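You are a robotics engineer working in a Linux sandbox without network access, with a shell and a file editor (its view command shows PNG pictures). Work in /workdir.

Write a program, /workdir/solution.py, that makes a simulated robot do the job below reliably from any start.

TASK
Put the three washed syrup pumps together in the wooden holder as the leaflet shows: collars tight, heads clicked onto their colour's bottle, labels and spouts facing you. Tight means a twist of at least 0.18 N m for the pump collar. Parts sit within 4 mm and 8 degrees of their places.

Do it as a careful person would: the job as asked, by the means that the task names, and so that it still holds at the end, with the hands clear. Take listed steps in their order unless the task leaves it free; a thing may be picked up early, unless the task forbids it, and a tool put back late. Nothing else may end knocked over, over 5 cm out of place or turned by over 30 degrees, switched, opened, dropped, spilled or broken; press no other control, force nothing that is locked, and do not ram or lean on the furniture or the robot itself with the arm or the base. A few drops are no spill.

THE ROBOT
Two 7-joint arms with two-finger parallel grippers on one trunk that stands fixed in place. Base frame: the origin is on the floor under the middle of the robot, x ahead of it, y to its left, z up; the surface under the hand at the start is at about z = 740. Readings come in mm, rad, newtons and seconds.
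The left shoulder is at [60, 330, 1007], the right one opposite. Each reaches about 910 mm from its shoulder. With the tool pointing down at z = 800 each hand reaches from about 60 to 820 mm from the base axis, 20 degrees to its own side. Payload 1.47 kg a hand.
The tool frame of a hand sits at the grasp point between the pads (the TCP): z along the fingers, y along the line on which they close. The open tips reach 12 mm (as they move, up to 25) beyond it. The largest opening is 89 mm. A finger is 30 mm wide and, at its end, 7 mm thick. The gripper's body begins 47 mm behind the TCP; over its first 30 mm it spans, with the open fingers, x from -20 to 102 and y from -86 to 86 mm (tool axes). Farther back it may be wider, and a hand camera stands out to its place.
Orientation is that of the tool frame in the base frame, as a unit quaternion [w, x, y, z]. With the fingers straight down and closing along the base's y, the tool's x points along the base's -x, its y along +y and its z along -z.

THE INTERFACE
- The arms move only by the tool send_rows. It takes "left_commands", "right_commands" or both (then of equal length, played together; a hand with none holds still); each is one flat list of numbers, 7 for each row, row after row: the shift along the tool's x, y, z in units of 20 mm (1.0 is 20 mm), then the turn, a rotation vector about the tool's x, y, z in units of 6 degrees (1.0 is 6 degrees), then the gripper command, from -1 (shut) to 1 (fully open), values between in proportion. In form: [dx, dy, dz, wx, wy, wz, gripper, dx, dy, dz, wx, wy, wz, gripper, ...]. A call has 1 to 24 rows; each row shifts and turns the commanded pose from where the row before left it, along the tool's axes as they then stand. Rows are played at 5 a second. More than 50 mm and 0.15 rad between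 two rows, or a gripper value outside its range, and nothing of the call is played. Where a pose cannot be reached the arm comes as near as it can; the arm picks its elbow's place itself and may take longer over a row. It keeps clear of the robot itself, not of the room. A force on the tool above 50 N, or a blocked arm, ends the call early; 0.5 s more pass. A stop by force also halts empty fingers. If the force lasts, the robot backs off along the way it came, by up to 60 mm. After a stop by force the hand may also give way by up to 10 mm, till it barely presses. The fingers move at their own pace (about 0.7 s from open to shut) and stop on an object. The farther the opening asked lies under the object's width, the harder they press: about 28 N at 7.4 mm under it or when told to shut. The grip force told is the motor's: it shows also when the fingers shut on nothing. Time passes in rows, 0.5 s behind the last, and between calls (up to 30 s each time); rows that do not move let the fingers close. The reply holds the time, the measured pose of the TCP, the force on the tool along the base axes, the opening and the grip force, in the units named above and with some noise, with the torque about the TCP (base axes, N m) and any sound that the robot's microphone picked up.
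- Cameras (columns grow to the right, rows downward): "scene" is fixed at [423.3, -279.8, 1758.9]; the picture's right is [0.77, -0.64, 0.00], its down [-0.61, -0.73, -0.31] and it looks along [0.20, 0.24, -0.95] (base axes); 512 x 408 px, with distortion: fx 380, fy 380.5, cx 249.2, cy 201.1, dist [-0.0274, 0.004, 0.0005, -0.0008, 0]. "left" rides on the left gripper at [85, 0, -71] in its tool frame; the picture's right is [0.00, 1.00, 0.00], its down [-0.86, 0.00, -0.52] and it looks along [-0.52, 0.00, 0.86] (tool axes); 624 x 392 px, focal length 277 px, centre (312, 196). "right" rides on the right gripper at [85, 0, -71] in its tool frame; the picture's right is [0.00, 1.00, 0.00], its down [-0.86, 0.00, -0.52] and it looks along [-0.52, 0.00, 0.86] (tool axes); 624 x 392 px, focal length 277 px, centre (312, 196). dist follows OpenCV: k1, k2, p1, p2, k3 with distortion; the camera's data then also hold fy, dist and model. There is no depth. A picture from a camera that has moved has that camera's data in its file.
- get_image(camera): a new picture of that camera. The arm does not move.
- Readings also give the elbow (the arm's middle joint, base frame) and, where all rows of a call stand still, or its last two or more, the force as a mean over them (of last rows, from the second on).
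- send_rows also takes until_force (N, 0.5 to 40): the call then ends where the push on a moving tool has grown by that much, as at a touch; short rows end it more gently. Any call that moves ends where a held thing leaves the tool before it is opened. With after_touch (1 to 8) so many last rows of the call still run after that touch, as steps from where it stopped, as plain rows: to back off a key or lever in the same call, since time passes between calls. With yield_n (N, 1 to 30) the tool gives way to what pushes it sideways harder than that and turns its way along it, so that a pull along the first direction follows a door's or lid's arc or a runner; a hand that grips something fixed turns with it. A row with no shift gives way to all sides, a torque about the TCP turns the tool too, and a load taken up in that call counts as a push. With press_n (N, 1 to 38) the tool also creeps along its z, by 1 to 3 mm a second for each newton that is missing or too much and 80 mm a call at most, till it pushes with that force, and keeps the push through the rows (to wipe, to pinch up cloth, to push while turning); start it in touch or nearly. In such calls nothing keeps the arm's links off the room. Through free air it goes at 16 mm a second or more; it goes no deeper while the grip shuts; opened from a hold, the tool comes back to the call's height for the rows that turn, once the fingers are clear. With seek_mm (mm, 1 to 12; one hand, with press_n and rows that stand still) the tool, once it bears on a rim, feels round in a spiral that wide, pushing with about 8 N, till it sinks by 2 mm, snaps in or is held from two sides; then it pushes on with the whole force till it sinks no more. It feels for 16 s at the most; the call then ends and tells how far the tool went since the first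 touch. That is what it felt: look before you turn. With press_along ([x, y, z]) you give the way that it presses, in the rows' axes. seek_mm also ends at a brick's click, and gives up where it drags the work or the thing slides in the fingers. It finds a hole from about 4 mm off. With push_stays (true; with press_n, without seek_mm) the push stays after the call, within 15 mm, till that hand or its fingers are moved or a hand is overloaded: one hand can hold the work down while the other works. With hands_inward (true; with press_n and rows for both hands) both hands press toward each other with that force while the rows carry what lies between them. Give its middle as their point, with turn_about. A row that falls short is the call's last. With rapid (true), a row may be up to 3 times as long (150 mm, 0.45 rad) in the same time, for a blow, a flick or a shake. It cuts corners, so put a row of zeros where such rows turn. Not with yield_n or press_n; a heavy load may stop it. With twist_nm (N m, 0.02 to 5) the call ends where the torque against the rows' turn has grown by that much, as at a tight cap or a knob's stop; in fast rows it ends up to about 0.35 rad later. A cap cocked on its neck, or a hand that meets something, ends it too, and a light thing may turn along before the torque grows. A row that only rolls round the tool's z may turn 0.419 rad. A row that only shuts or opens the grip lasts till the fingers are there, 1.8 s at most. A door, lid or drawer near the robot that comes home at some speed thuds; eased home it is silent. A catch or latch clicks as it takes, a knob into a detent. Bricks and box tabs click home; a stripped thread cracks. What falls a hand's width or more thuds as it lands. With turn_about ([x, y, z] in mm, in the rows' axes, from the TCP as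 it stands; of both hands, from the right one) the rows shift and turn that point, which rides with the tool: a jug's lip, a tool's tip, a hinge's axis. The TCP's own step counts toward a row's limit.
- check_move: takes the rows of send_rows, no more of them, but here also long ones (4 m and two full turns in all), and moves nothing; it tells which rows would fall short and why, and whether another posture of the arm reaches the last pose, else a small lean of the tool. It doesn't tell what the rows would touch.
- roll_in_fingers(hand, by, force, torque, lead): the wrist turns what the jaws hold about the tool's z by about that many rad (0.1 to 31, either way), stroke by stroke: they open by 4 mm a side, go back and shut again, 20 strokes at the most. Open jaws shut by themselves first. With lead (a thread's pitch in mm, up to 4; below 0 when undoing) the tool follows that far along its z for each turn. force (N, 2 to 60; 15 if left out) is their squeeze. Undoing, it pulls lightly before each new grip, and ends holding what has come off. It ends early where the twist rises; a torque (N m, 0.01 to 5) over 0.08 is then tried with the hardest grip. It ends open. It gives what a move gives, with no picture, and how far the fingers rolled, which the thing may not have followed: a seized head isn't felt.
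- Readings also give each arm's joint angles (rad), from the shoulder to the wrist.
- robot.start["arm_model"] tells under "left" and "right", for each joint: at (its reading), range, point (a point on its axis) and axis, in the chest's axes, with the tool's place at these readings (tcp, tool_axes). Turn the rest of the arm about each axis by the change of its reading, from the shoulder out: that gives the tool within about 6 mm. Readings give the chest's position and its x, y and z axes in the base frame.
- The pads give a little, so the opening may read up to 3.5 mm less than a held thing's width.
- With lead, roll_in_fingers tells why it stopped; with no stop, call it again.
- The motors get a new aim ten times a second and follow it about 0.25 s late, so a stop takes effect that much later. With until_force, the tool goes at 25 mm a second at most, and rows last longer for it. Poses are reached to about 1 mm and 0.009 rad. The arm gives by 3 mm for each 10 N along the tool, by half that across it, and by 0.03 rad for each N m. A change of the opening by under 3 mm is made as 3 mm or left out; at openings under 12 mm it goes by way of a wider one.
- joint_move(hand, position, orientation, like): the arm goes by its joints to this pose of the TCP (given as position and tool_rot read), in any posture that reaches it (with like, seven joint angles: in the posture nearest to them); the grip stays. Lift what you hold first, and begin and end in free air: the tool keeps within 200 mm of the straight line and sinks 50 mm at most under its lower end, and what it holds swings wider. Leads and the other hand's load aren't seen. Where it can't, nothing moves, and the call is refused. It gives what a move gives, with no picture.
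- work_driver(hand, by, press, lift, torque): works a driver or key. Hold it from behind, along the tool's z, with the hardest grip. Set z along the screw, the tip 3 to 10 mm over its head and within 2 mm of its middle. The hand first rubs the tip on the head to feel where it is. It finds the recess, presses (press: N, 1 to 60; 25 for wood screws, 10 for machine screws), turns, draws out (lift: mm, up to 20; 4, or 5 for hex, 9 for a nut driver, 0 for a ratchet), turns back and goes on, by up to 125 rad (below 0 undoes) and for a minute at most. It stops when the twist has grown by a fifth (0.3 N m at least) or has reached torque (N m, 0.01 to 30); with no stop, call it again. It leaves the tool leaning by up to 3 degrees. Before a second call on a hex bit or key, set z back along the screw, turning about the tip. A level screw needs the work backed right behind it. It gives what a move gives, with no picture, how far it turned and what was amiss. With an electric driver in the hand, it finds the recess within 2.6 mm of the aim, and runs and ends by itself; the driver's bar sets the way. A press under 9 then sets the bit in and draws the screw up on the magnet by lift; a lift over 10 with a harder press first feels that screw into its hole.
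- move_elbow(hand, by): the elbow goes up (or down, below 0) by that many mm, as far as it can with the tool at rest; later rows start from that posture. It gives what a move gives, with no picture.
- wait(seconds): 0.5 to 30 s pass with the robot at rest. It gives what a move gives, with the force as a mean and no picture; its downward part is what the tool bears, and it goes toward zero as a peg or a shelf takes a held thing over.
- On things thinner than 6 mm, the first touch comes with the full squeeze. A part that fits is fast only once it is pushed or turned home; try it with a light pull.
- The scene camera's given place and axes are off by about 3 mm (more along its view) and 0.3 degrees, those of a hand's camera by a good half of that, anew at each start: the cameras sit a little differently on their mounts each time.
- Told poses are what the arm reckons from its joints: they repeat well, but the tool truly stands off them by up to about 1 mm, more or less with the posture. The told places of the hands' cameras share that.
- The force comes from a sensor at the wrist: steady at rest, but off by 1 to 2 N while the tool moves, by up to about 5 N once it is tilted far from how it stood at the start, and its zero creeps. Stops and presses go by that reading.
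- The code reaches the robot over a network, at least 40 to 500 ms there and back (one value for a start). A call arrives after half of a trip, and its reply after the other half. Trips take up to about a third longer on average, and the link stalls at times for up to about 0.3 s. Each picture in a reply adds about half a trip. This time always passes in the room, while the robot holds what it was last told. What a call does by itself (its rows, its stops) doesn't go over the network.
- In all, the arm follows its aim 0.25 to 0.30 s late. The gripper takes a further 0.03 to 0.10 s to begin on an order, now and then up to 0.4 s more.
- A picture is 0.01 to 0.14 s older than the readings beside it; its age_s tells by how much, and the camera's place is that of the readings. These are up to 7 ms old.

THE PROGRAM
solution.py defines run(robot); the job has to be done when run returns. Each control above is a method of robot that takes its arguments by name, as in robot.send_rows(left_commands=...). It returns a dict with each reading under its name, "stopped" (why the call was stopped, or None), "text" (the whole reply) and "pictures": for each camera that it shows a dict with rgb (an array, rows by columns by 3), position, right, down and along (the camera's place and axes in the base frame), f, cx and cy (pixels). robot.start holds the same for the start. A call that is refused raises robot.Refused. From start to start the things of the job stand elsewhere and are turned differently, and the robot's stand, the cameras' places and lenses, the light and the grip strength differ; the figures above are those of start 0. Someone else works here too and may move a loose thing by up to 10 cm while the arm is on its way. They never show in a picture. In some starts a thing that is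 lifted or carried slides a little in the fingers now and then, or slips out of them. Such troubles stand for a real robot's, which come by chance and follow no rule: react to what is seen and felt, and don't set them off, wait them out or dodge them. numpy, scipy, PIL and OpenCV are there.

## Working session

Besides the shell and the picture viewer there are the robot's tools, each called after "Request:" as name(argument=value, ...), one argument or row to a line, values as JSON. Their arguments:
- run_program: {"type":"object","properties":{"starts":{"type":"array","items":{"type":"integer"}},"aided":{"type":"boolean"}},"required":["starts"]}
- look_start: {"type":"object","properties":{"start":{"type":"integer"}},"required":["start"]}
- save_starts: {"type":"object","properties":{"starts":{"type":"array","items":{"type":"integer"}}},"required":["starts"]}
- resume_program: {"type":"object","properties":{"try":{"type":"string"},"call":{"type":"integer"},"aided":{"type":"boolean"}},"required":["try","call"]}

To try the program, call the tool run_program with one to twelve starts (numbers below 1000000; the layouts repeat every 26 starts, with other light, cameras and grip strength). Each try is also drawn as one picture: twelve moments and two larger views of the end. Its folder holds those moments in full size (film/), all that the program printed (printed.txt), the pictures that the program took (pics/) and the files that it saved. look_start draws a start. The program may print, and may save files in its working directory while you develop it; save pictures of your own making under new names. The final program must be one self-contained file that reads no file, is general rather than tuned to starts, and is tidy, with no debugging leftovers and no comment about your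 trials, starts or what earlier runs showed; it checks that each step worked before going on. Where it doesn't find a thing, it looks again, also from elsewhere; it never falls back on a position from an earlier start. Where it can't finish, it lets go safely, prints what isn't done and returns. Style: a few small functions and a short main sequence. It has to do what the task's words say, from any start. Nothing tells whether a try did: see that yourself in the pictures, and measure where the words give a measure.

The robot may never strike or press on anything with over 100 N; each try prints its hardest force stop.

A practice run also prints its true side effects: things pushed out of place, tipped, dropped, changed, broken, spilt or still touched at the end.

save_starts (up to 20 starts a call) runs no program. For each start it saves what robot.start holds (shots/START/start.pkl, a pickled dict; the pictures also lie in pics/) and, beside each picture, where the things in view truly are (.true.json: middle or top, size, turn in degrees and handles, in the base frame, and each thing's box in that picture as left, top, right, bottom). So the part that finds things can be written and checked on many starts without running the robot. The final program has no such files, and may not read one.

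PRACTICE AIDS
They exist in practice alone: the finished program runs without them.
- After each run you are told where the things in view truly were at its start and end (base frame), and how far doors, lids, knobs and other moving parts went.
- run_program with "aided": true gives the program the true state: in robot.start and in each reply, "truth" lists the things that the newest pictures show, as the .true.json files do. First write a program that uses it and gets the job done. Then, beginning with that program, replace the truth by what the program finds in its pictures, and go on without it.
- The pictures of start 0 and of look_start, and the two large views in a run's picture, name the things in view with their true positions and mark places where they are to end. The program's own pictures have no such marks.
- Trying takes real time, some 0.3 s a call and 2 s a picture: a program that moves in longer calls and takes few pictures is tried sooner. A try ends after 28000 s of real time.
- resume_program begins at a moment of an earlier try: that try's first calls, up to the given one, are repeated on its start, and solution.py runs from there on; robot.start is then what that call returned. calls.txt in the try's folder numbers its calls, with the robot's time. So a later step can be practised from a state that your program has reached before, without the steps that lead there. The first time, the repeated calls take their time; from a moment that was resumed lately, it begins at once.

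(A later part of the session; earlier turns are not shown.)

```bash
cd /workdir && cat src/f_find.py src/f_findb.py
```

```text
# ---------------------------------------------------------------- finding things

CELL = 2.0
GRID = np.stack(np.meshgrid(np.arange(230, 960, CELL), np.arange(-760, 560, CELL), indexing='ij'), axis=-1)
# For each kind: its tone, the height at which to seek its outline, and the turn after which that outline repeats.
SIGNS = {'holder': ('wood', 35, 180), 'rack': ('white', 24, 180), 'board': ('white', 12, 180), 'bottle': ('brown', 97, 90),
         'barrel': ('white', 139, 1), 'collar': ('black', 20, 1), 'head': (None, 18, 360)}
# The ways in which a kind may stand, other than upright on the table: the height of its origin, and its roll.
STANCES = {'barrel': [(14, 0)], 'piston': [(4, 0)], 'head': [(0, 0), (12, 0), (24, 180)]}
# How far a standing thing may be from where it is thought to be, along and about the base's axes.
SPREAD = {'bottle': (4, 4, 0.4, 0, 0, 8), 'barrel': (3, 3, 0.5, 0.5, 0.5, 0), 'piston': (2, 2, 0.4, 0.6, 0.6, 0),
          'collar': (4, 4, 0.4, 0, 0, 0), 'head': (4, 4, 1.5, 2, 2, 8),
          'holder': (4, 9, 0, 0, 0, 2), 'rack': (4, 4, 0, 0, 0, 3), 'board': (4, 4, 0, 0, 0, 3)}
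RESTING_SPREAD = (3.5, 3.5, 0.3, 0.7, 0.7, 6)
CAMERA_SPREAD = (1.2, 1.2, 2.5, 0.15, 0.15, 0.15)
FOUND, CONFIRMED = 0.5, 0.38  # the scores from which a thing counts as seen: anywhere, and where it was expected
CLEAR = 0.72  # the score that leaves no doubt, even of a part that is half hidden


def from_above(views, masks, heights):
    """For each cell of level planes at these heights, the share of the views that show a sign there.

    Each view has two masks: where it shows the sign, and where it is clear of what could be mistaken for that.
    """
    points = np.vstack([np.dstack([GRID, np.full(GRID.shape[:2], TABLE + height)]) for height in heights]).astype(np.float32)
    shown, looks = 0, 0.3
    for view, (sign, clear) in zip(views, masks):
        pixels = view.project(points)
        shown, looks = shown + sample(sign * clear, pixels), looks + sample(clear, pixels)
    return np.split(shown / looks, len(heights))


def stencil(kind, pose):
    """Weights that sum to 1 over a thing's outline from above, and to -1 over a band round it."""
    half = int(max(np.abs(apply(pose, solid.corners)[:, :2]).max() for solid in SOLIDS[kind]) / CELL) + 8
    inside = np.zeros((2 * half + 1, 2 * half + 1), np.uint8)
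    bores = MARKS[kind] if kind == 'barrel' else []
    for points, value in [(solid.corners, 1) for solid in SOLIDS[kind]] + [(bore, 0) for bore in bores]:
        cv2.fillConvexPoly(inside, cv2.convexHull(np.int32(16 * (half + apply(pose, points)[:, 1::-1] / CELL))), value, shift=4)
    band = cv2.dilate(inside, cv2.getStructuringElement(cv2.MORPH_ELLIPSE, (11, 11))) - inside
    return np.float32(inside / inside.sum() - band / band.sum())


def likely_places(kind, shares, period):
    """The level poses at which the kind's outline matches the tone best, and how well."""
    yaws = np.arange(-period // 2, period // 2, 6 if period == 180 else 10)
    matches = np.array([cv2.filter2D(shares ** 1.5, -1, stencil(kind, frame(yaw=yaw))) for yaw in yaws])
    best = matches.max(axis=0)
    for _ in range(5):
        cell = np.unravel_index(np.argmax(best), best.shape)
        if best[cell] > 0.15:
            yield frame((*GRID[cell], TABLE), yaws[np.argmax(matches[:, cell[0], cell[1]])]), best[cell]
        best[np.linalg.norm(GRID - GRID[cell], axis=-1) < 35] = 0


def nearest_views(views, point, count=4):
    showing = [view for view in views if view.sees(point[None], [])[0]]
    return sorted(showing, key=lambda view: np.hypot(*(view.eye - point)[:2]))[:count]


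def places_to_try(kind, colour, views, known):
    if kind == 'piston':
        return [(rack.pose @ frame((x, 0, 0)), 0) for rack in known if rack.kind == 'rack' for x in BORES['rack']]
    tone, height, period = SIGNS[kind]
    hiding = {kind, 'bottle', 'leaflet', 'rack' if kind == 'board' else kind, 'stand' if kind != 'barrel' else kind}
    masks = [(view.tone(tone or colour), view.clear_of(thing for thing in known if thing.kind in hiding)) for view in views]
    return likely_places(kind, from_above(views, masks, [height])[0], period)


def spout_shares(head, turns, views, others):
    """For each turn of a head about its axis, the share of its spout that would lie on its colour."""
    points = np.array([apply(head.pose @ frame(yaw=turn), [(x, 0, 18) for x in range(20, 46, 3)]) for turn in turns])
    shown, looks = 1, 2
    for view in views:
        seen = view.sees(points.reshape(-1, 3), bodies_of(others)).reshape(points.shape[:2])
        tone = cv2.morphologyEx(view.tone(head.colour), cv2.MORPH_CLOSE, np.ones((5, 5)))
        shown, looks = shown + np.sum(seen * sample(tone, view.project(points)), axis=1), looks + seen.sum(axis=1)
    return shown / looks


def find(kind, colour, views, known):
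    """The best match in the views for one more thing of this kind, or None."""
    found = []
    for place, match in places_to_try(kind, colour, views, known):
        for lift, roll in STANCES.get(kind, [(0, 0)]):
            thing = Thing(kind, place @ frame((0, 0, lift), roll=roll), colour)
            near = nearest_views(views, thing.middle)
            fit(thing, near, known, SPREAD[kind])
            if kind == 'head' and near:
                turns = np.arange(0, 360, 4)
                thing.pose = thing.pose @ frame(yaw=turns[np.argmax(spout_shares(thing, turns, near, known))])
                fit(thing, near, known, SPREAD[kind])
            if thing.score > FOUND and all(gap(other.pose, thing.pose) > 20 for other in known if other.kind == kind):
                found.append((thing.score + match, thing))
        if any(thing.score > 0.8 for _, thing in found):
            break
    return max(found, key=lambda pair: pair[0])[1] if found else None


def has_gone(thing, view, others):
    """Whether the view shows bare table where a thing should be."""
    solid = max(SOLIDS[thing.kind], key=lambda solid: np.ptp(solid.corners[:, 1]))
    points = apply(thing.pose, (solid.corners + solid.middle) / 2)
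    return view.sees(points, bodies_of(others)).all() and sample(view.tone('table'), view.project(points[None])).mean() > 0.9


def read_label(bottle, views, others):
    """Where a view shows the label's coloured band, notes its colour and turns the bottle's frame toward it."""
    band, best = np.array([(24.5, y, z) for y in range(-12, 13, 4) for z in range(75, 88, 3)]), 0.1
    for face, view in product([bottle.pose @ frame(yaw=yaw) for yaw in (0, 90, 180, 270)], views):
        points = apply(face, band)
        sight = view.eye - points.mean(axis=0)
        squareness = face[:3, 0] @ sight / np.linalg.norm(sight)
        if squareness > best and view.sees(points, bodies_of(others)).all():
            for colour in COLOURS:
                if sample(view.tone(colour), view.project(points[None])).mean() > 0.7:
                    best, bottle.colour, bottle.pose = squareness, colour, face


def stand_under(barrels):
    ends = max(product(barrels, barrels), key=lambda pair: gap(pair[0].pose, pair[1].pose))
    first, last = (barrel.pose[:3, 3] for barrel in ends)
    return Thing('stand', at_height(frame((first + last) / 2, np.degrees(np.arctan2(*(last - first)[1::-1]))), TABLE))


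# ---------------------------------------------------------------- finding a part that lies anyhow

# For each kind: its tone, and what else shows that tone.
LIKENESS = {'bottle': ('brown', ()), 'barrel': ('white', ('stand', 'rack', 'board')), 'piston': ('shaded', ('barrel', 'collar', 'stand')),
            'collar': ('black', ()), 'head': (None, ('bottle',))}
UNSEEN = 0.3  # how far a hidden pixel counts as showing what is sought
LIKELY, SURE = 0.38, 0.5  # merits of a match, which is its edge score times the root of its cover


def signs(kind, colour, view, known):
    """Where a view shows signs of such a part, and where it is clear of the things that could be mistaken for it."""
    tone, alike = LIKENESS[kind]
    sign, clear = view.tone(tone or colour), view.clear_of(thing for thing in known if thing.kind in (kind, 'leaflet', *alike))
    if kind in TOP_HEAVY and view.changes is not None:
        sign = np.maximum(np.where(np.isnan(view.changes), sign * clear, view.changes), UNSEEN * (1 - view.clear_of(known)))
        clear = view.clear_of(thing for thing in known if thing.kind in ('leaflet', *TOP_HEAVY))
    return sign, clear


def toned_places(kind, colour, views, known, near):
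    """Guesses at a part's place, where the views agree that they show its tone; those near a given point come first."""
    heights, masks = (6, 14, 25, 38, 52, 70, 135, 170), [signs(kind, colour, view, known) for view in views]
    shares = np.array([cv2.GaussianBlur(shares ** 2, (0, 0), 2) for shares in from_above(views, masks, heights)])
    best = shares.max(axis=0) / (1 + np.sum((GRID - near[:2]) ** 2, axis=-1) / 300 ** 2)
    for _ in range(12):
        cell = np.unravel_index(np.argmax(best), best.shape)
        middle = np.array([*GRID[cell], TABLE + heights[np.argmax(shares[:, cell[0], cell[1]])]])
        if best[cell] > 0.1 and room_at(middle[None], known) < 70:
            yield Thing(kind, frame(middle - UP * HEIGHT[kind] / 2), colour)
        best[np.linalg.norm(GRID - GRID[cell], axis=-1) < 40] = 0


class Cover:
    """Tells how much of a part's body would lie on its tone in some views."""

    def __init__(self, part, views, known):
        self.telling = [view for view in views if part.kind in TOP_HEAVY and view.changes is not None] or views
        masks = [signs(part.kind, part.colour, view, known) for view in self.telling]
        masks = [np.where(clear, sign, np.float32(UNSEEN)) for sign, clear in masks]
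        self.masks = [0.7 * cv2.GaussianBlur(mask, (0, 0), 1) + 0.3 * cv2.GaussianBlur(mask, (0, 0), 8) for mask in masks]
        self.part, self.views, self.dice = part, views, np.random.default_rng(0)
        solids = SOLIDS[part.kind]
        low, high = np.hstack([0.85 * solid.ends[:, self.dice.integers(36, size=48 // len(solids))]
                               + 0.15 * solid.ends.mean(axis=1, keepdims=True) for solid in solids])
        self.body = low + self.dice.random((len(low), 1)) * (high - low)
        solid = [t for t in known if t.kind in BORES and part.kind != 'bottle' and gap(t.pose, part.pose) < 220]
        self.blocks, self.bores = np.float32(blocks_of(solid)), [apply(t.pose, (x, 0, 0))[:2] for t in solid for x in BORES[t.kind]]

    def sunk(self, points):
        """Which of the points lie deep in a solid thing, and not in one of its holes."""
        inside = distances(points.reshape(-1, 3), self.blocks).min(axis=1, initial=0).reshape(points.shape[:2]) < -3
        for bore in self.bores:
            inside &= np.linalg.norm(points[..., :2] - bore, axis=2) > 13
        return inside

    def of(self, points):
        points = np.float32(points)
        shown = np.mean([sample(mask, view.project(points)) for view, mask in zip(self.telling, self.masks)], axis=(0, 2))
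        return shown * np.exp(-5 * self.sunk(points).mean(axis=1))

    def best_poses(self, count=200):
        """Where random walks toward more cover end, the best first. They begin at the part's middle, turned anyhow."""
        half = UP * HEIGHT[self.part.kind] / 2
        turns, middles = Rotation.random(count, self.dice).as_matrix(), np.tile(self.part.middle, (count, 1))
        covers = np.zeros(count)
        for scale in np.geomspace(1, 0.05, 140):
            turn = Rotation.from_rotvec(self.dice.normal(0, 0.4 * scale, (count, 3))).as_matrix() @ turns
            middle, points = middles + self.dice.normal(0, 9 * scale, (count, 3)), (self.body - half) @ turn.transpose(0, 2, 1)
            middle[:, 2] = np.maximum(middle[:, 2], TABLE + 1 - points[..., 2].min(axis=1))
            cover = self.of(points + middle[:, None])
            better = cover > covers
            turns[better], middles[better], covers[better] = turn[better], middle[better], cover[better]
        return [nudged((*middles[k], *Rotation.from_matrix(turns[k]).as_rotvec(degrees=True))) @ frame(-half)
                for k in np.argsort(-covers)]


def differ(kind, pose, other):
    marks = [(0, 0, 0), (0, 0, HEIGHT[kind])] + [(40, 0, 18)] * (kind == 'head')
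    return np.linalg.norm(apply(pose, marks) - apply(other, marks), axis=1).max() > 10


def end_for_end(kind, pose):
    return pose @ frame(UP * HEIGHT[kind], roll=180)


def settle(thing):
    """Puts a part that seems to touch the table right on it."""
    if thing.corners[:, 2].min() < TABLE + 3 and thing.kind in HEIGHT:
        if is_upright(thing.pose) and thing.kind not in TOP_HEAVY:
            thing.pose = frame((*thing.middle[:2], TABLE), yaw_of(thing.pose))
        elif not is_upright(thing.pose):
            thing.pose = shifted(thing.pose, UP * (TABLE - thing.corners[:, 2].min()))


def at_rest(part):
    """The nearest pose in which a part can rest on the table: that with the lowest middle."""
    planes = ConvexHull(part.corners - part.middle).equations
    slants = np.degrees(np.arccos(np.clip(-planes[:, 2], -1, 1)))
    *normal, depth = planes[np.argmin(0.02 * slants + 99 * (slants > 20) - planes[:, 3])]
    turn = Rotation.align_vectors(-UP, normal)[0].as_rotvec(degrees=True)
    return nudged((*part.middle[:2], TABLE - depth, *turn)) @ shifted(part.pose, -part.middle)


def match_from(pose, resting, cover, known):
    """The merit and the match to which a fit leads from a pose, with the part resting on the table or free."""
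    thing = Thing(cover.part.kind, pose, cover.part.colour)
    if resting:
        thing.pose = at_rest(thing)
    for _ in range(2):
        fit(thing, cover.views, known, RESTING_SPREAD if resting else (3, 3, 3, 6, 6, 6))
    if any(np.linalg.norm(other.middle - thing.middle) < 12 for other in known if other.kind == thing.kind):
        return 0, thing
    sunk = room_at(thing.middle[None], [other for other in known if other.kind != 'stand']) < 0
    unreal = sunk or thing.corners[:, 2].min() < TABLE - 3 or room_at(thing.corners, known) > 10
    return thing.score * cover.of(apply(thing.pose, cover.body)[None])[0] ** 0.5 + (-0.12 if unreal else 0.03 * resting), thing


def match_near(guess, views, known, thorough=False):
    """The best match in the views for a part that lies anyhow near a guess, with its merit."""
    cover, poses, matches = Cover(guess, views, known), [], []
    for pose in [guess.pose] + cover.best_poses():
        if len(poses) < (12 if thorough else 8) and all(differ(guess.kind, pose, other) for other in poses):
            poses += [pose, end_for_end(guess.kind, pose)]
    for _ in range(1 + thorough):
        matches += [match_from(pose, resting, cover, known) for pose in poses for resting in (False, True)
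                    if not resting or Thing(guess.kind, pose).corners[:, 2].min() < TABLE + 8]
        merit, best = max(matches, key=lambda match: match[0])
        poses = [shifted(best.pose, 6 * frame(yaw=yaw)[:3, 0]) for yaw in range(0, 360, 60)] + [end_for_end(best.kind, best.pose)]
    return merit, best


def viewpoints(part, others):
    """A hand, and poses from which it sees a part close by and from several sides."""
    side, site, poses = min(SHOULDER, key=lambda side: np.linalg.norm(SHOULDER[side] - part.middle)), Site(part, others), []
    for quarter in outward(side, part.middle) + np.array([-120, -40, 40, 120]):
        choices = []
        for turn, lean, distance in product((0, -25, 25), (0, 20, 40, 55), (170, 210, 260, 310)):
            pose = tool_frame((0, 0, 0), quarter + turn, lean)
            pose = shifted(pose, part.middle - apply(pose, np.array([85, 0, -71]) + distance * np.array([-0.52, 0, 0.86])))
            if distance > 1.8 * HEIGHT[part.kind]:
                choices.append((2 * site.awkwardness(side, pose, WIDE) + distance / 5 + lean / 3 + abs(turn) / 10, pose))
        poses += [pose for cost, pose in sorted(choices, key=lambda choice: choice[0])[:1] if cost < np.inf]
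    return side, poses
```

```bash
cd /workdir && cat src/g_bench.py
```

```text
# ---------------------------------------------------------------- the table and what stands on it

PARK = {'left': tool_frame((300, 500, 1080), 35), 'right': tool_frame((300, -500, 1080), -35)}
MEETING = np.array([430, 0, TABLE])  # over this place a part passes from hand to hand
LOOKOUTS = {'left': [(400, 290), (560, 350), (700, 290), (700, 50), (560, 110), (400, 50)],
            'right': [(400, -440), (560, -500), (700, -440), (700, -190), (560, -250), (400, -190)]}
BERTH = 70  # the room that is added round a loose bottle
INVENTORY = [(kind, None, 3 if kind in HEIGHT else 1) for kind in ('barrel', 'bottle', 'rack', 'board', 'piston', 'collar')]
INVENTORY += [('head', colour, 1) for colour in COLOURS]


class Bench:
    """What is known of the things on the table, and the hands that work there."""

    def __init__(self, robot):
        self.hands = {side: Hand(robot, side) for side in SHOULDER}
        self.left, self.right = self.hands.values()
        self.things, self.holder, self.last_seen = [], None, {}
        self.pumps = {colour: [] for colour in COLOURS}
        self.shifts, self.earlier = cycle([(-45, 60, 25), (-45, -60, -25)]), []

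    def others(self, thing):
        return [other for other in self.things if other is not thing]

    def fitted(self):
        return [part for pump in self.pumps.values() for part in pump]

    def loose(self, *kinds):
        return [thing for thing in self.things if thing.kind in kinds and thing not in self.fitted()]

    def missing(self):
        return [(kind, colour) for kind, colour, count in INVENTORY
                for _ in range(count - sum(t.kind == kind and colour in (None, t.colour) for t in self.things))]

    def seat(self, kind, colour):
        """Where a part belongs, with its label or spout toward the robot."""
        pocket = self.holder.pose @ frame((0, POCKET_PITCH * (1 - COLOURS.index(colour)), 0), yaw=180)
        return at_height(pocket, SEAT[kind])

    def open_seats(self, kind):
        return {colour: self.seat(kind, colour) for colour, pump in self.pumps.items() if len(pump) == KINDS.index(kind)}

    def dropped_in(self, part):
        """The colour of the pump on which a part other than a bottle has come to rest in its own seat, or None."""
        for colour, seat in self.open_seats(part.kind).items() if part.kind != 'bottle' else ():
            if is_upright(part.pose) and gap(part.pose, seat) < 6 and part.pose[2, 3] < seat[2, 3] + 14 and part.colour in (None, colour):
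                return colour
        return None

    # ------------------------------------------------------------ getting about

    def travel(self, hand, goal):
        """Brings a hand over a pose, high enough to pass over everything, with the other hand out of its way."""
        for other in self.hands.values():
            if other is not hand and gap(other.pose, PARK[other.side]) > 30:
                self.cross(other, PARK[other.side])
        self.cross(hand, goal)

    def not_held(self, things):
        return [thing for thing in things if thing not in (self.left.part, self.right.part)]

    def aloft(self, hand, pose):
        """The pose, raised as far as is needed to pass over everything."""
        return shifted(pose, UP * max(0, travel_height(self.not_held(self.things)) - hand.lowest(pose)))

    def lifted(self, hand, pose):
        """The same, but an upright part goes no higher than it has to. Loose bottles, which get moved, have a wide berth."""
        high = self.aloft(hand, pose)
        if not hand.part or not is_upright(hand.part.pose):
            return high
        berths = blocks_of(self.not_held(self.loose('bottle'))) + (0, 0, 0, BERTH, BERTH, BERTH, 0)
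        lift = lift_over(hand.laden_balls(pose), np.vstack([blocks_of(self.not_held(self.things)), berths]))
        return at_height(pose, min(pose[2, 3] + max(0, lift), high[2, 3]))

    def way(self, hand, end):
        """Poses that lead a hand up and over the things to the end; by way of its hub where it lacks the reach."""
        start = self.lifted(hand, hand.pose)
        via = hub(hand.side, outward(hand.side, start[:3, 3] / 2 + end[:3, 3] / 2))
        direct = min(reach_left(hand.side, pose) for pose in line(hand.side, start, end)) >= -1
        stops = [start] + [shifted(pose, (via - pose[:3, 3]) * [1, 1, 0]) for pose in (start, end) if not direct] + [end]
        return [start] + [self.lifted(hand, pose) for a, b in zip(stops, stops[1:]) for pose in line(hand.side, a, b)]

    def cross(self, hand, goal):
        with suppress(Short):
            hand.move(*self.way(hand, self.lifted(hand, goal)))
            if not hand.wound_up:
                return
        end = self.aloft(hand, goal)
        inward = hub(hand.side, outward(hand.side, end[:3, 3])) - end[:3, 3]
        hand.play(line(hand.side, hand.pose, shifted(self.aloft(hand, hand.pose), 70 * UP)))
        hand.unwind(shifted(end, 70 * UP + inward * [0.2, 0.2, 0]))
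        hand.move(*self.way(hand, end))

    # ------------------------------------------------------------ looking

    def look_over(self, dx=0, dy=0, yaw=0):
        """Views of the whole table."""
        views = []
        for side, hand in self.hands.items():
            hand.asked = WIDE
            for x, y in LOOKOUTS[side]:
                self.travel(hand, tool_frame((x + dx, y + dy, 1000), yaw, 31))
                views.append(hand.look())
        return views

    def remember(self):
        """Keeps views of the table as it is, against which a thin part that falls will stand out."""
        thin = [Thing(part.kind, part.pose) for part in self.loose(*TOP_HEAVY)]
        self.earlier = [(view, thin) for view in self.look_over()]

    def calibrate(self, views):
        """Finds the empty holder, and corrects by it both cameras and the views that they took."""
        if not (holder := find('holder', None, views, [])):
            raise Trouble('the holder is not to be seen')
        self.things, close = [holder, Thing('leaflet', holder.pose @ frame((255, 0, 0)))], []
        for yaw in (-100, 0, 90, 170):
            self.travel(self.right, tool_frame(holder.pose[:3, 3], yaw))
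            close.append(self.right.look())
        self.right.mount_error = fit(holder, close, [], (2, 3, 0, 0, 0, 0.5), camera_spread=CAMERA_SPREAD)
        left = views[:len(LOOKOUTS['left'])]
        for view in views[len(left):]:
            view.camera = view.camera @ self.right.mount_error
        self.left.mount_error = fit(holder, left, [], np.zeros(6), camera_spread=CAMERA_SPREAD)
        self.holder = holder
        return close

    def seek(self, views, fallen):
        """Adds the missing things that the views show. Those of the fallen kinds may lie anyhow."""
        for kind, colour in self.missing():
            if kind not in self.last_seen and (thing := find(kind, colour, views, self.things)):
                self.things.append(thing)
            if len(self.loose('barrel')) == 3 and not self.loose('stand') and not self.last_seen:
                self.things.append(stand_under(self.loose('barrel')))
        for kind, colour in self.missing():
            if kind in fallen:
                self.search(kind, colour, views)

    def search(self, kind, colour, views):
        """Seeks a part that may lie anyhow, by a close look wherever the views hint at it."""
        near = self.last_seen.get(kind, self.holder.pose[:3, 3])
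        guesses = [find(kind, colour, views, self.things), *toned_places(kind, colour, views, self.things, near)]
        guesses += [Thing(kind, seat, colour) for seat in self.open_seats(kind).values()]
        hints = [match_near(guess, seen, self.things) for guess in filter(None, guesses) if (seen := nearest_views(views, guess.middle, 5))]
        examined = []
        for _, hint in sorted(hints, key=lambda hint: -hint[0]):
            if len(examined) < 4 and all(np.linalg.norm(hint.middle - other.middle) > 25 and merit < SURE for merit, other in examined):
                merit = self.examine(hint, nearest_views(views, hint.middle, 3))
                examined.append((1 if hint.score > CLEAR and self.dropped_in(hint) else merit, hint))
        merit, part = max(examined, key=lambda match: match[0], default=(0, None))
        if merit > LIKELY:
            self.things.append(part)

    def examine(self, part, views=()):
        """Looks at a part from all round to learn how it lies, and tells the merit of that match."""
        others, views = self.others(part), list(views)
        side, poses = viewpoints(part, others)
        hand = self.hands[side]
        for pose in poses:
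            hand.asked = WIDE
            self.travel(hand, pose)
            hand.feel(pose, step=10)
            views.append(hand.look())
        merit, match = match_near(part, views, others, thorough=True) if views else (0, part)
        part.pose, part.colour, part.score = match.pose, part.colour if part.kind == 'head' else None, match.score
        settle(part)
        if part.kind == 'bottle':
            read_label(part, views, others)
        return merit

    def find_again(self, part):
        if self.examine(part) < LIKELY and part.score < CLEAR:
            part.lost = True
            raise Trouble(f'the {part.kind} is not where it was put')

    def survey(self):
        """Looks over the table, forgets what is no longer in its place, and seeks all that is missing."""
        views = self.look_over()
        for view, earlier in zip(views, self.earlier):
            view.compare(*earlier)
        close = [] if self.holder else self.calibrate(views)
        for thing in self.loose('rack', 'board', *HEIGHT):
            if thing.lost or not self.confirm(thing, nearest_views(views, thing.middle)):
                self.things.remove(thing)
                self.last_seen.update({thing.kind: thing.middle} if thing.kind in HEIGHT else {})
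        self.seek(views, self.last_seen)
        if self.missing():
            views += self.look_over(*next(self.shifts))
            self.seek(views, HEIGHT)
        for bottle in self.loose('bottle'):
            read_label(bottle, views + close, self.others(bottle))

    def confirm(self, thing, views, spread=None):
        """Tells whether the views show a thing about where it is thought to be, and corrects its pose by them."""
        seen, upright = Thing(thing.kind, thing.pose, thing.colour), is_upright(thing.pose)
        fit(seen, views, self.others(thing), spread or (SPREAD[thing.kind] if upright else RESTING_SPREAD))
        if not upright:
            settle(seen)
        if seen.score < CONFIRMED or (thing.kind == 'head' and spout_shares(seen, [0], views, self.others(thing))[0] < 0.3):
            return False
        thing.pose = seen.pose
        return True

    def see_again(self, thing, views, spread=None):
        if not self.confirm(thing, views, spread):
            thing.lost = True
            raise Trouble(f'the {thing.kind} is not where it was')

    def check_around(self, view):
        for thing in self.loose('bottle', 'collar', 'head'):
            if gap(thing.pose, view.camera) < 300 and has_gone(thing, view, self.others(thing)):
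                raise Trouble(f'a {thing.kind} has been moved')

    def see_held(self, hand, view, doubt=1):
        """Corrects the grip by how the held part shows, since it may have slid or swung. Tells whether it showed."""
        part, level = hand.part, frame(apply(hand.pose, (0, 0, 12)), tool_angles(hand.pose)[0])
        swing = {'piston': 0.5, 'head': 2.5}.get(part.kind, 1)
        seen = Thing(part.kind, part.pose, part.colour)
        fit(seen, [view], [], (0.5 * doubt, 0.3, 5, 0.3, swing * doubt, 3 if part.kind == 'head' else 0.3), pivot=level)
        if seen.score > FOUND:
            part.pose, hand.grip.offset = seen.pose, np.linalg.inv(seen.pose) @ hand.pose
        return seen.score > FOUND

    # ------------------------------------------------------------ handling

    def take(self, part, grip):
        """Looks at a part from high up and from close by, and grips it."""
        hand = self.hands[grip.side]
        hand.asked = WIDE
        part.tried.append(grip.offset)
        self.travel(hand, part.pose @ grip.offset)
        far = hand.look()
        self.check_around(far)
        self.see_again(part, [far])
        across = (part.pose @ grip.offset)[:3, 1]
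        above = (UP - across * across[2]) * (part.corners[:, 2].max() + 10 - hand.lowest(part.pose @ grip.offset))
        hand.asked = grip.opening
        if hand.pose[2, 3] > shifted(part.pose @ grip.offset, above)[2, 3] + 15:
            hand.descend(shifted(part.pose @ grip.offset, above))
            near = hand.look()
            self.see_again(part, [near])
            self.see_again(part, [far, near])
        hand.move(shifted(part.pose @ grip.offset, above), within=0.6)
        part.lost = True
        hand.close_on(part, grip)
        part.lost = False

    def lift(self, hand):
        """Lifts a gripped part, and draws it out from under the barrels' stand if it lies there."""
        hand.rise(30)
        for stand in self.loose('stand') if tilt_of(hand.part.pose) > 50 else []:
            x, y, z = apply(np.linalg.inv(stand.pose), [hand.pose[:3, 3], *hand.part.corners]).T
            if (np.abs(x) < 90).any() and z[1:].max() < 130 and (by := 35 - np.min(y * np.sign(y[0]))) > 0:
                hand.move(shifted(hand.pose, by * np.sign(y[0]) * stand.pose[:3, 1]))

    def set_down(self, hand, pose):
        part = hand.part
        self.travel(hand, pose @ hand.grip.offset)
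        well_held = self.see_held(hand, hand.look())
        hand.move(at_height(pose @ hand.grip.offset, hand.pose[2, 3]), within=0.6)
        goal, short = shifted(pose @ hand.grip.offset, UP * -4), np.inf
        while short > 10 and short - 2 > (short := hand.feel(goal, force=4, step=5)):
            pass  # a part that has swung in the fingers gives way till it lies flat
        if short > 20 and well_held and pose is not hand.origin:
            raise Trouble(f'something is in the way of the {part.kind}')
        hand.let_go()
        part.pose, part.lost = at_height(part.pose, pose[2, 3]), short > 20
        if part.lost:
            raise Trouble(f'the {part.kind} came down too soon')

    def drag(self, part):
        """Draws a part that can't be gripped where it lies into the open, under the tips of shut fingers."""
        side, pose, shift = plan_dragging(part, self.others(part))
        hand, offset = self.hands[side], np.linalg.inv(part.pose) @ pose
        hand.asked = WIDE
        part.tried.append(offset)
        self.travel(hand, pose)
        self.see_again(part, [hand.look()])
        hand.open_to(0)
        hand.move(at_height(part.pose @ offset, hand.pose[2, 3]), within=0.6)
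        if hand.feel(shifted(part.pose @ offset, -8 * UP), force=3, step=4) < 25:
            part.pose = shifted(part.pose, hand.stroke(shift))
        self.find_again(part)

    def hand_over(self):
        """The left hand passes a part that it holds by the foot to the right one, which then holds it upright."""
        left, right, part = self.left, self.right, self.left.part
        grip = taking_grip(part.kind, left.grip)
        meeting = frame(MEETING, 90, tilt_of(left.grip.offset) / 2 - 90) @ frame(yaw=-heading(left.grip.offset))
        meeting = self.aloft(right, meeting @ grip.offset) @ np.linalg.inv(grip.offset)
        self.travel(left, meeting @ left.grip.offset)
        self.see_held(left, left.look(), doubt=3)
        try:
            right.asked = grip.opening
            self.cross(right, part.pose @ grip.offset @ frame(-100 * UP))
            right.move(part.pose @ grip.offset @ frame(-45 * UP), within=0.6)
            right.close_on(part, grip)
            right.origin = frame(free_spots(self.others(part), MEETING)[0], -heading(grip.offset))
            left.let_go()
        finally:
            self.part_hands()
        self.travel(right, tool_frame(MEETING, tool_angles(right.pose)[0]))
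        self.see_held(right, right.look(), doubt=3)

    def part_hands(self):
        for hand in self.hands.values():
            if not hand.part:
                hand.open_to(max(hand.asked, hand.reading('opening') + 10))
                hand.move(hand.pose @ frame(-90 * UP))

    def free_hands(self):
        """Puts back what a hand still holds, or else opens it where it is."""
        for hand in self.hands.values():
            if hand.part:
                self.set_down(hand, hand.origin)
            elif hand.grip and hand.asked < hand.grip.opening:
                hand.let_go()
```

```bash
cd /workdir && cat src/h_task.py; cat dev.py; cat sol_dev.py; cat ev.sh
```

```text
# ---------------------------------------------------------------- the steps of the leaflet

# For each part, the heights of its foot: level with what takes it, far enough in to be let go, and at best.
DEPTHS = {kind: TABLE + np.array(heights) for kind, heights in {
    'bottle': (35.5, 22, 4), 'barrel': (130, 48, 21), 'piston': (139, 124, 112), 'collar': (149, 127, 123.5), 'head': (173, 170.5, 166)}.items()}
ROUND_COLLAR = 55  # the opening with which the fingers clear a collar
FEEL_ROUND = [(0, 0), (0, 0), (1.2, 0), (-1.2, 0), (0, 1.2), (0, -1.2), (1.6, 1.6), (-1.6, -1.6), (1.6, -1.6), (-1.6, 1.6)]
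IN_PUMP = {'holder': (1, 1, 0, 0, 0, 0.3), 'bottle': (1, 1, 0.4, 0.3, 0.3, 1), 'barrel': (1.2, 1.2, 0.4, 0.5, 0.5, 0),
           'collar': (1.2, 1.2, 0.4, 0.5, 0.5, 0)}


def top_of(part):
    return apply(part.pose, (0, 0, HEIGHT[part.kind]))


def look_at_seat(bench, pose):
    """A view of a pump from a little behind the pose in which the hand is to work on it."""
    hand, back = bench.right, -frame(yaw=tool_angles(pose)[0])[:3, 0]
    high = bench.aloft(hand, at_height(pose, TABLE))
    steps = [step for step in (35, 20, 0) if step == 0 or reach_left('right', shifted(high, step * back)) > 3]
    bench.travel(hand, shifted(high, steps[0] * back))
    return hand.look()


def centred_seat(bench, kind, colour):
    """A part's seat, on the axis of the topmost wide part of its pump."""
    seat, wide = bench.seat(kind, colour), [part for part in bench.pumps[colour][:KINDS.index(kind)] if part.kind != 'piston']
    return shifted(seat, (top_of(wide[-1]) - seat[:3, 3]) * [1, 1, 0]) if wide else seat


def insert(bench, colour):
    """Brings the held part over its seat and feels it in."""
    hand, part, kind = bench.right, bench.right.part, bench.right.part.kind
    base = [thing for thing in [bench.holder, *bench.pumps[colour]] if thing.kind != 'piston'][-1]
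    entry, inside, deepest = DEPTHS[kind]
    turn = frame(yaw=Site(Thing(kind, bench.seat(kind, colour)), bench.others(part)).best_turn(hand.grip)[1])
    for attempt, offset in enumerate(FEEL_ROUND):
        if attempt < 2:
            view = look_at_seat(bench, bench.seat(kind, colour) @ turn @ hand.grip.offset)
            bench.see_held(hand, view)
            bench.see_again(base, [view], IN_PUMP[base.kind])
        over = shifted(centred_seat(bench, kind, colour) @ turn, (*offset, 0))
        ready = at_height(over, entry + (30 if kind == 'collar' else 12)) @ hand.grip.offset
        if attempt < 2:
            bench.travel(hand, ready)
            hand.descend(ready)
        hand.move(ready, within=0.4)
        if hand.feel(at_height(over, entry - 4) @ hand.grip.offset, step=4) < 2 or kind == 'head':
            hand.feel(at_height(over, deepest) @ hand.grip.offset, force=7 if kind == 'head' else 3, step=3)
        if part.pose[2, 3] < inside:
            return
        hand.rise(entry + 8 - part.pose[2, 3])
    raise Trouble(f'the {kind} would not go in')


def tighten(bench, colour):
    """Screws the collar down to the torque. If that comes too soon, the collar is cocked, and it is undone again."""
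    hand, axis, rolled = bench.right, centred_seat(bench, 'collar', colour)[:2, 3], 0
    ready = tool_frame((*axis, TABLE + 152), tool_angles(hand.pose)[0])
    hand.descend(ready)
    hand.move(ready, within=0.4)
    for _ in range(3):
        rolled += hand.roll(25, torque=0.27, lead=2.7)
        if 'rose to the torque' in hand.reply['text']:
            if rolled > 12:
                return
            break
    hand.roll(-min(rolled + 2, 25), torque=0.5, lead=-2.7)
    hand.open_to(ROUND_COLLAR)
    raise Trouble('the collar does not screw on')


def click_on(bench, head):
    """Presses a head home with the tips of shut fingers, which push harder than a grip does."""
    hand, home = bench.right, SEAT['head'] + HEIGHT['head'] + tip_reach(0)
    over = tool_frame((*centred_seat(bench, 'head', head.colour)[:2, 3], home + 18), tool_angles(hand.pose)[0])
    bench.travel(hand, over)
    hand.open_to(0)
    hand.move(over, within=0.4)
    if not hand.press(home - 8):
        head.lost = True
        raise Trouble('the head does not click')


def inspect(bench, part, colour):
    """Checks that a part shows in its seat, from another side too if need be. A bare neck looks much like a barrel."""
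    seat, hand = centred_seat(bench, part.kind, colour), bench.right
    ahead = outward('right', seat[:3, 3])
    part.pose = seat @ frame(yaw=yaw_of(part.pose) - yaw_of(seat))
    for pose in (hand.pose, tool_frame(seat[:3, 3], ahead + 60), tool_frame(seat[:3, 3], ahead - 60)):
        seen = Thing(part.kind, part.pose, part.colour)
        fit(seen, [look_at_seat(bench, pose)], bench.others(part), (0.8, 0.8, 3, 0.7, 0.7, 8 if part.kind == 'head' else 3))
        if seen.score > (0.62 if part.kind == 'barrel' else CONFIRMED) and abs(seen.pose[2, 3] - seat[2, 3]) < 5:
            part.pose = at_height(seen.pose, seat[2, 3])
            return
    part.lost = True
    raise Trouble(f'the {part.kind} does not sit in its place')


def head_error(bench, colour):
    """How far a head is off its seat, as a share of the 4 mm and 8 degrees allowed."""
    off, middle = np.linalg.inv(bench.seat('head', colour)) @ bench.pumps[colour][-1].pose, (18, 0, 12)
    return max(np.linalg.norm(apply(off, middle) - middle) / 4, np.degrees(Rotation.from_matrix(off[:3, :3]).magnitude()) / 8)


def measure_head(bench, colour):
    head, seat, views = bench.pumps[colour][-1], bench.seat('head', colour), []
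    for yaw in (-90, 90):
        bench.right.asked = WIDE
        bench.travel(bench.right, tool_frame(apply(seat, (10, -yaw / 4, 0)), yaw))
        views.append(bench.right.look())
    for _ in range(2):
        fit(head, views, bench.others(head), (0.6, 0.6, 0.8, 3, 4, 8), pivot=shifted(seat, -20 * UP))
    if head.score < CONFIRMED:
        raise Trouble(f'the {colour} head does not show on its pump')
    return head_error(bench, colour)


def straighten(bench, colour):
    """Rights a head that leans on its piston or whose spout does not face the robot."""
    head, seat, hand = bench.pumps[colour][-1], bench.seat('head', colour), bench.right
    error = measure_head(bench, colour)
    for _ in range(3):
        if error > 0.5 and (grip := fitting_grip(head, seat, bench.others(head))):
            bench.take(head, grip)
            hand.part, head.pose = None, at_height(seat, head.pose[2, 3])
            hand.move(head.pose @ grip.offset, within=0.4)
            hand.let_go()
            error = measure_head(bench, colour)
    if error > 0.8:
        raise Trouble(f'the {colour} head stands crooked')


def find_label(bench, bottle):
    """Looks at a bottle's faces in turn, as far as the right hand reaches them."""
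    for yaw in yaw_of(bottle.pose) + np.arange(0, 360, 90):
        poses = [tool_frame((*bottle.pose[:2, 3], travel_height(bench.things) + 25), yaw + turn) for turn in (0, -20, 20)]
        if bottle.colour is None and (poses := [pose for pose in poses if reach_left('right', pose) > 0]):
            bench.right.asked = WIDE
            bench.travel(bench.right, poses[0])
            views = [bench.right.look()]
            bench.see_again(bottle, views)
            read_label(bottle, views, bench.others(bottle))


def before_fitting(bench, part):
    """The other things as they will stand when a part's turn comes."""
    step = KINDS.index(part.kind)
    coming = [Thing(kind, bench.seat(kind, colour)) for colour, pump in bench.pumps.items()
              for kind in KINDS[len(pump):step + (part.kind == 'head' and colour != part.colour)]]
    return [thing for thing in bench.others(part) if thing not in bench.loose(*KINDS[:step])] + coming


def relay(bench, part, seat):
    """Takes a part one step nearer to being fitted: to a free spot, and from hand to hand if it has fallen over."""
    others, later, fallen = bench.others(part), before_fitting(bench, part), not is_upright(part.pose)
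    grip, pose = plan_relay(part, seat, others, later)
    if not grip:
        return bench.drag(part)
    hand = bench.hands[grip.side]
    bench.take(part, grip)
    bench.lift(hand)
    if pose is None:
        bench.hand_over()
        if part.kind in TOP_HEAVY:
            return
        hand = bench.right
        pose = plan_standing(part, hand.grip, seat, others, later)[1]
    bench.set_down(hand, hand.origin if pose is None else pose)
    part.tried.clear()
    if fallen:
        bench.find_again(part)


def ease_of(part, others):
    """The cost of the best grip on a part. A fallen one may be in the way, and so ranks first."""
    site = Site(part, others)
    if is_upright(part.pose):
        return min((grip.cost for grip in site.carrying_grips()), default=np.inf)
    return min((grip.cost - 100 for grip in site.carrying_grips() + site.shifting_grips()), default=np.inf)


def clear_the_way(bench):
    """Carries off the small parts that the growing pumps would hem in."""
    for part in bench.loose('collar', 'head'):
        if distances(part.pose[None, :3, 3], blocks_of([bench.holder])).min() < 220:
            if ease_of(part, bench.others(part)) + 15 < ease_of(part, before_fitting(bench, part)):
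                relay(bench, part, bench.seat(part.kind, part.colour or 'red'))


def pick_up(bench, part):
    """Gets a part into the right hand, ready to be fitted, and tells the colour of the pump that it is for."""
    for _ in range(6):
        if part.kind == 'bottle' and is_upright(part.pose):
            find_label(bench, part)
        colour = part.colour or next(iter(bench.open_seats(part.kind)))
        seat = bench.seat(part.kind, colour)
        grip = fitting_grip(part, seat, bench.others(part))
        if grip and (part.colour or part.kind != 'bottle') and (grip.cost < HANDY or part.kind in TOP_HEAVY):
            bench.take(part, grip)
            bench.right.rise(30)
        else:
            relay(bench, part, seat)
        if bench.right.part:
            return colour
    raise Trouble(f'the {part.kind} does not come to hand')


def on_holder(bench, part):
    return distances(np.array([(*part.middle[:2], TABLE)]), blocks_of([bench.holder])).min() < 0


def mount(bench, part):
    hand, clicked = bench.right, False
    if not (colour := bench.dropped_in(part)):
        colour = pick_up(bench, part)
        insert(bench, colour)
        clicked = part.kind == 'head' and hand.press(SEAT['head'] + hand.grip.offset[2, 3] - 2)
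        hand.let_go()
    elif part.kind == 'collar':  # it may have caught the thread, so it is not lifted again
        hand.asked = ROUND_COLLAR
        bench.travel(hand, tool_frame(part.middle, 0))
    if part.kind == 'collar':
        tighten(bench, colour)
    if part.kind == 'head' and not clicked:
        click_on(bench, part)
    if part.kind in ('collar', 'head'):  # it is fast now, whatever the pictures say
        bench.pumps[colour].append(part)
    inspect(bench, part, colour)
    if part not in bench.fitted():
        bench.pumps[colour].append(part)
    part.tried.clear()


def assemble(bench):
    while (step := min(len(pump) for pump in bench.pumps.values())) < len(KINDS):
        kind = KINDS[step]
        if kind == 'bottle':
            clear_the_way(bench)
        if kind == 'barrel' and not bench.earlier:
            bench.remember()
        if not bench.loose(kind):
            raise Trouble(f'a {kind} is not to be seen')
        mount(bench, min(bench.loose(kind), key=lambda part: (not on_holder(bench, part), ease_of(part, bench.others(part)))))
    for colour in COLOURS:
        straighten(bench, colour)


def do_job(bench):
    if not bench.holder:
        for hand in bench.hands.values():
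            hand.unwind(PARK[hand.side])
    bench.free_hands()
    bench.survey()
    assemble(bench)


def leave(bench):
    bench.free_hands()
    for hand in bench.hands.values():
        bench.cross(hand, PARK[hand.side])


def persist(task, bench, refusal, tries):
    """Begins a task anew after each setback, till there have been so many with no further part fitted."""
    setbacks = []
    while setbacks.count(len(bench.fitted())) < tries:
        try:
            return task(bench)
        except (Trouble, refusal) as trouble:
            print(f'Setback: {trouble}.')
            setbacks.append(len(bench.fitted()))


def report(bench):
    for colour, pump in bench.pumps.items():
        if len(pump) < len(KINDS):
            print(f'Not done: the {colour} pump lacks its {", ".join(KINDS[len(pump):])}.')
        elif head_error(bench, colour) > 0.8:
            print(f'Not done: the {colour} head stands crooked.')


def run(robot):
    bench = Bench(robot)
    persist(do_job, bench, robot.Refused, tries=7)
    persist(leave, bench, robot.Refused, tries=3)
    report(bench)
"""Development wrapper: logs what core does."""
import sys,os,time,pickle,traceback,re
sys.path.insert(0,'/workdir')
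import numpy as np,core
np.set_printoptions(precision=1,suppress=True,linewidth=200)
def install(robot):
    log=open('log.txt','w');state={'n':0,'clock':0,'k':0}
    def say(*a): print(f"[{state['n']} {state['clock']:.0f}s]",*a,file=log,flush=True)
    class R:
        start=robot.start;Refused=robot.Refused
        def __getattr__(s,name):
            f=getattr(robot,name)
            def call(**kw):
                r=f(**kw);state['n']+=1;state['clock']=r.get('clock',state['clock'])
                extra=[l for l in r['text'].split('\n') if l and not re.match(r'(left|right)[_ ](mean|position|tool_rot|wrist_force|torque|opening|gripper_force|joint|elbow)|chest|clock',l)]
                extra=[e for e in extra if not re.match('(left|right)_mean|send_rows|stops so far',e) and e.strip()]
                if name!='get_image' and (extra or r.get('stopped')): say('   !',str(r.get('stopped'))[:60] if 'changed by as much' not in str(r.get('stopped')) else 'touch',' | '.join(e[:160] for e in extra if not e.startswith('stopped')))
                return r
            return call
    def short(x):
        if isinstance(x,core.Thing): return f'{x.kind}:{x.colour}@{x.pose[:3,3]}'
        if isinstance(x,core.Grip): return f'grip({x.side},w{x.width},o{x.opening},c{x.cost:.0f})'
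        if isinstance(x,core.Hand): return x.side
        if isinstance(x,np.ndarray): return str(x[:3,3]) if x.shape==(4,4) else str(x)
        if isinstance(x,(str,int,float)): return str(x)
        return ''
    def trace(owner,name):
        f=getattr(owner,name,None)
        if f is None: return
        def g(*a,**k):
            say(name,*filter(None,map(short,a)))
            try: return f(*a,**k)
            except core.Trouble as e:
                if not getattr(e,'told',0): say('TROUBLE',e);e.told=1
                raise
        setattr(owner,name,g)
    for n in ('mount','relay','insert','tighten','click_on','inspect','straighten'): trace(core,n)
    for n in ('take','set_down','survey','hand_over','drag'): trace(core.Bench,n)
    match0=core.match_near
    def match_near(guess,views,known,**k):
        m,t=match0(guess,views,known,**k);close=sys._getframe(1).f_code.co_name=='examine'
        if close:
            state['k']+=1;say(f'  examine#{state["k"]}',t.kind,'guess',guess.middle,'->',t.middle,f'merit {m:.2f} edge {t.score:.2f} tilt {core.tilt_of(t.pose):.0f} views {len(views)}')
            pickle.dump(dict(caller='examine',kind=t.kind,colour=t.colour,before=guess.pose,after=t.pose,score=t.score,spread=None,pivot=None,others=[(o.kind,o.pose) for o in known],views=[(v.n,v.side,v.camera,v.tool,v.opening) for v in views]),open(f'fit{state["k"]:03d}.pkl','wb'))
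        else: state.setdefault('hints',[]).append(f'{m:.2f}@{t.middle.round()}')
        return m,t
    core.match_near=match_near
    search0=core.Bench.search
    def search(b,kind,colour,views):
        say('search',kind,colour);state['hints']=[]
        pickle.dump((kind,colour,b.things,b.last_seen,[(v.n,v.side,v.camera,v.tool,v.opening) for v in views],[((v.n,v.side,v.camera,v.tool,v.opening),g) for v,g in b.earlier]),open(f'search{state["n"]}.pkl','wb'))
        search0(b,kind,colour,views);say('  hints',' '.join(sorted(state['hints'])[::-1][:5]))
    core.Bench.search=search
    post0=core.Hand.swing_to
    def swing_to(h,pose,**k):
        r=post0(h,pose,**k);say('  posture' if r else '  REFUSED',h.side,pose[:3,3],np.array(h.reading('joint angles')));return r
    core.Hand.swing_to=swing_to
    rng=np.random.default_rng(int(robot.start['pictures']['scene']['rgb'].astype(int).sum())%100000) if robot.start.get('pictures',{}).get('scene') else np.random.default_rng(1)
    import json;todo=json.load(open('/workdir/inject.json'))
    if todo and isinstance(todo[0],list): todo=todo[rng.integers(len(todo))]
    stop=[k[1:] for k in todo if k[0]=='!']
    if stop:
        mount1=core.mount
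        def stopping(b,p):
            if p.kind==stop[0]: raise SystemError('stop')
            mount1(b,p)
        core.mount=stopping
    rise0=core.Hand.rise
    def rise(h,by):
        rise0(h,by)
        if by==30: state['lifted']=h.part and h.part.kind in todo and rng.random()<0.8 and int(rng.integers(1,17 if h.part.kind in core.TOP_HEAVY else 32))
    core.Hand.rise=rise
    def keep(bench):
        pickle.dump((bench.things,bench.holder,bench.pumps,{s:h.mount_error for s,h in bench.hands.items()},{s:h.asked for s,h in bench.hands.items()},bench.last_seen,[((v.n,v.side,v.camera,v.tool,v.opening),g) for v,g in bench.earlier]),open(f'state{state["n"]}.pkl','wb'))
    drag0=core.Bench.drag
    def drag(b,p):
        state['drags']=state.get('drags',0)+1
        if state['drags']>7: raise SystemError('drags')
        drag0(b,p)
    core.Bench.drag=drag
    mount0=core.mount;survey00=core.Bench.survey
    def mount(bench,part): keep(bench);mount0(bench,part)
    def survey(bench): keep(bench);survey00(bench)
    core.mount=mount;core.Bench.survey=survey
    find0=core.find
    def find(kind,*a):
        t=find0(kind,*a);say('  find',kind,*([short(t),f'{t.score:.2f} tilt {core.tilt_of(t.pose):.0f} yaw {core.yaw_of(t.pose):.0f}'] if t else ['NONE']));return t
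    core.find=find
    fit0=core.fit
    def fit(thing,views,others,spread,pivot=None,**k):
        p0=thing.pose.copy();r=fit0(thing,views,others,spread,pivot,**k);caller=sys._getframe(1).f_code.co_name
        if caller=='confirm': caller=sys._getframe(2).f_code.co_name;caller=sys._getframe(3).f_code.co_name if caller=='see_again' else caller
        if caller not in('find','match_near','match_from'):
            B=np.eye(3) if pivot is None else pivot[:3,:3];c=(0,0,core.HEIGHT.get(thing.kind,0))
            d=B.T@(core.apply(thing.pose,c)-core.apply(p0,c));rv=B.T@core.Rotation.from_matrix(thing.pose[:3,:3]@p0[:3,:3].T).as_rotvec(degrees=True)
            state['k']+=1
            say(f'  fit#{state["k"]} {caller} {thing.kind} {thing.score:.2f} top',core.apply(thing.pose,c),'d',d,'r',rv,f'tilt {core.tilt_of(thing.pose):.1f} yaw {core.yaw_of(thing.pose):.0f}',*(['cam',r[:3,3]] if k else []))
            pickle.dump(dict(caller=caller,kind=thing.kind,colour=thing.colour,before=p0,after=thing.pose,score=thing.score,spread=spread,pivot=pivot,others=[(o.kind,o.pose) for o in others],views=[(v.n,v.side,v.camera,v.tool,v.opening) for v in views]),open(f'fit{state["k"]:03d}.pkl','wb'))
        return r
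    core.fit=fit
    look0=core.Hand.look
    def look(h):
        v=look0(h);v.n=state['n'];v.side=h.side;v.opening=h.reading('opening');return v
    core.Hand.look=look
    feel0=core.Hand.feel
    def feel(h,pose,*a,**k):
        if h.part and '@'+h.part.kind in todo and sys._getframe(1).f_code.co_name=='insert' and rng.random()<0.3:
            todo.remove('@'+h.part.kind);say('INJECT drop at seat',h.part.kind,h.part.pose[:3,3])
            h.robot.send_rows(**{h.side+'_commands':[0,0,0,0,0,0,2*(h.grip.width+8)/89-1]*2})
            h.reply=h.robot.send_rows(**{h.side+'_commands':[0,0,0,0,0,0,-1]});h.follow_part()
        r=feel0(h,pose,*a,**k);say('  feel',pose[:3,3],'err',h.pose[:3,3]-pose[:3,3],'F',np.array(h.reading('wrist_force')),'op',h.reading('opening'),core.tool_angles(h.pose).round());return r
    core.Hand.feel=feel
    open0=core.Hand.open_to
    def open_to(h,o):
        open0(h,o);say('  open',round(o,1),'->',h.reading('opening'),h.pose[:3,3],'F',np.array(h.reading('wrist_force')))
    core.Hand.open_to=open_to
    play0=core.Hand.play
    def play(h,poses,**k):
        if not any(x for x in (h.part,)) and k: state['lifted']=False
        if state.get('lifted') and h.part and not k and state['lifted']>=len(poses): state['lifted']-=len(poses)-1
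        elif state.get('lifted') and h.part and not k and len(poses)>1 and h.part.kind in todo:
            n=min(len(poses)-1,state['lifted'],22);state['lifted']=False;todo.remove(h.part.kind);part=h.part
            steps=[np.linalg.inv(a)@c for a,c in zip([h.pose]+poses,poses[:n+2])]
            rows=[[*s[:3,3]/20,*core.Rotation.from_matrix(s[:3,:3]).as_rotvec(degrees=True)/6,-1 if j<n else 2*(h.grip.width+8)/89-1] for j,s in enumerate(steps)]
            h.robot.send_rows(**{h.side+'_commands':np.ravel(rows).tolist()});say('INJECT drop',part.kind,(poses[n]@np.linalg.inv(h.grip.offset))[:3,3])
            h.reply=h.robot.send_rows(**{h.side+'_commands':[0,0,0,0,0,0,-1]});h.follow_part()
        r=play0(h,poses,**k)
        if h.wound_up: say('  wound',h.side,np.array(h.reading('joint angles')))
        if sys._getframe(1).f_code.co_name in ('press','stroke'): say('  press',h.pose[:3,3],'F',np.array(h.reading('wrist_force')))
        return r
    core.Hand.play=play
    return R(),say
def resume(robot,path,then=None,resurvey=False):
    r,say=install(robot);init0=core.Bench.__init__;survey0=core.Bench.survey;posture0=core.Hand.unwind
    def init(b,robot):
        init0(b,robot);b.things,b.holder,b.pumps,errors,asked,b.last_seen,earlier=pickle.load(open('/workdir/runs/'+path,'rb'))
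        import show
        for t in b.things: t.tried=[getattr(g,'offset',g) for g in t.tried]
        b.earlier=list(zip(show.views_of('/workdir/runs/'+path.split('/')[0],[e[0] for e in earlier]),[e[1] for e in earlier]))
        for (v,_),e in zip(b.earlier,earlier): v.n,v.side,_,_,v.opening=e[0]
        for s,h in b.hands.items(): h.mount_error,h.asked=errors[s],asked[s]
    def survey(b):
        core.Bench.survey=survey0;core.Hand.unwind=posture0
        if resurvey: survey0(b)
    core.Bench.__init__=init;core.Bench.survey=survey;core.Hand.unwind=lambda *a:0
    try:
        if then: b=core.Bench(r);survey(b);then(b,say)
        else: core.run(r)
    except Exception as e:
        say(traceback.format_exc());print('EXC',repr(e))
def run(robot):
    r,say=install(robot);t0=time.time()
    try: core.run(r)
    except SystemError: pass
    except Exception as e:
        say(traceback.format_exc());print('EXC',repr(e))
    say('END real',round(time.time()-t0))
import sys
sys.path.insert(0,'/workdir')
from dev import run
#!/bin/bash
# ev.sh RUN : the events from each trouble till the next mount that went well
for d in /workdir/runs/$1*; do echo "== ${d##*/}"; grep -E 'INJECT|TROUBLE|s\] (mount|relay|take|drag|set_down|hand_over|search|insert|inspect)|examine#|Traceback|Error|  wound|  posture' $d/log.txt | awk '/INJECT|TROUBLE|Traceback/{f=1} /s\] inspect/{if(f)print "   ok";f=0} f&&!/s\] (mount|relay|insert)/' | sed -E 's/^\[([0-9]+) [0-9]+s\] +/\1 /;s/guess \[[^]]*\] -> //;s/\.[0-9]([] ])/\1/g;s/ +/ /g;s/:None//;s/ views .//' | cut -c1-${2:-110} | head -${3:-60}; done
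```

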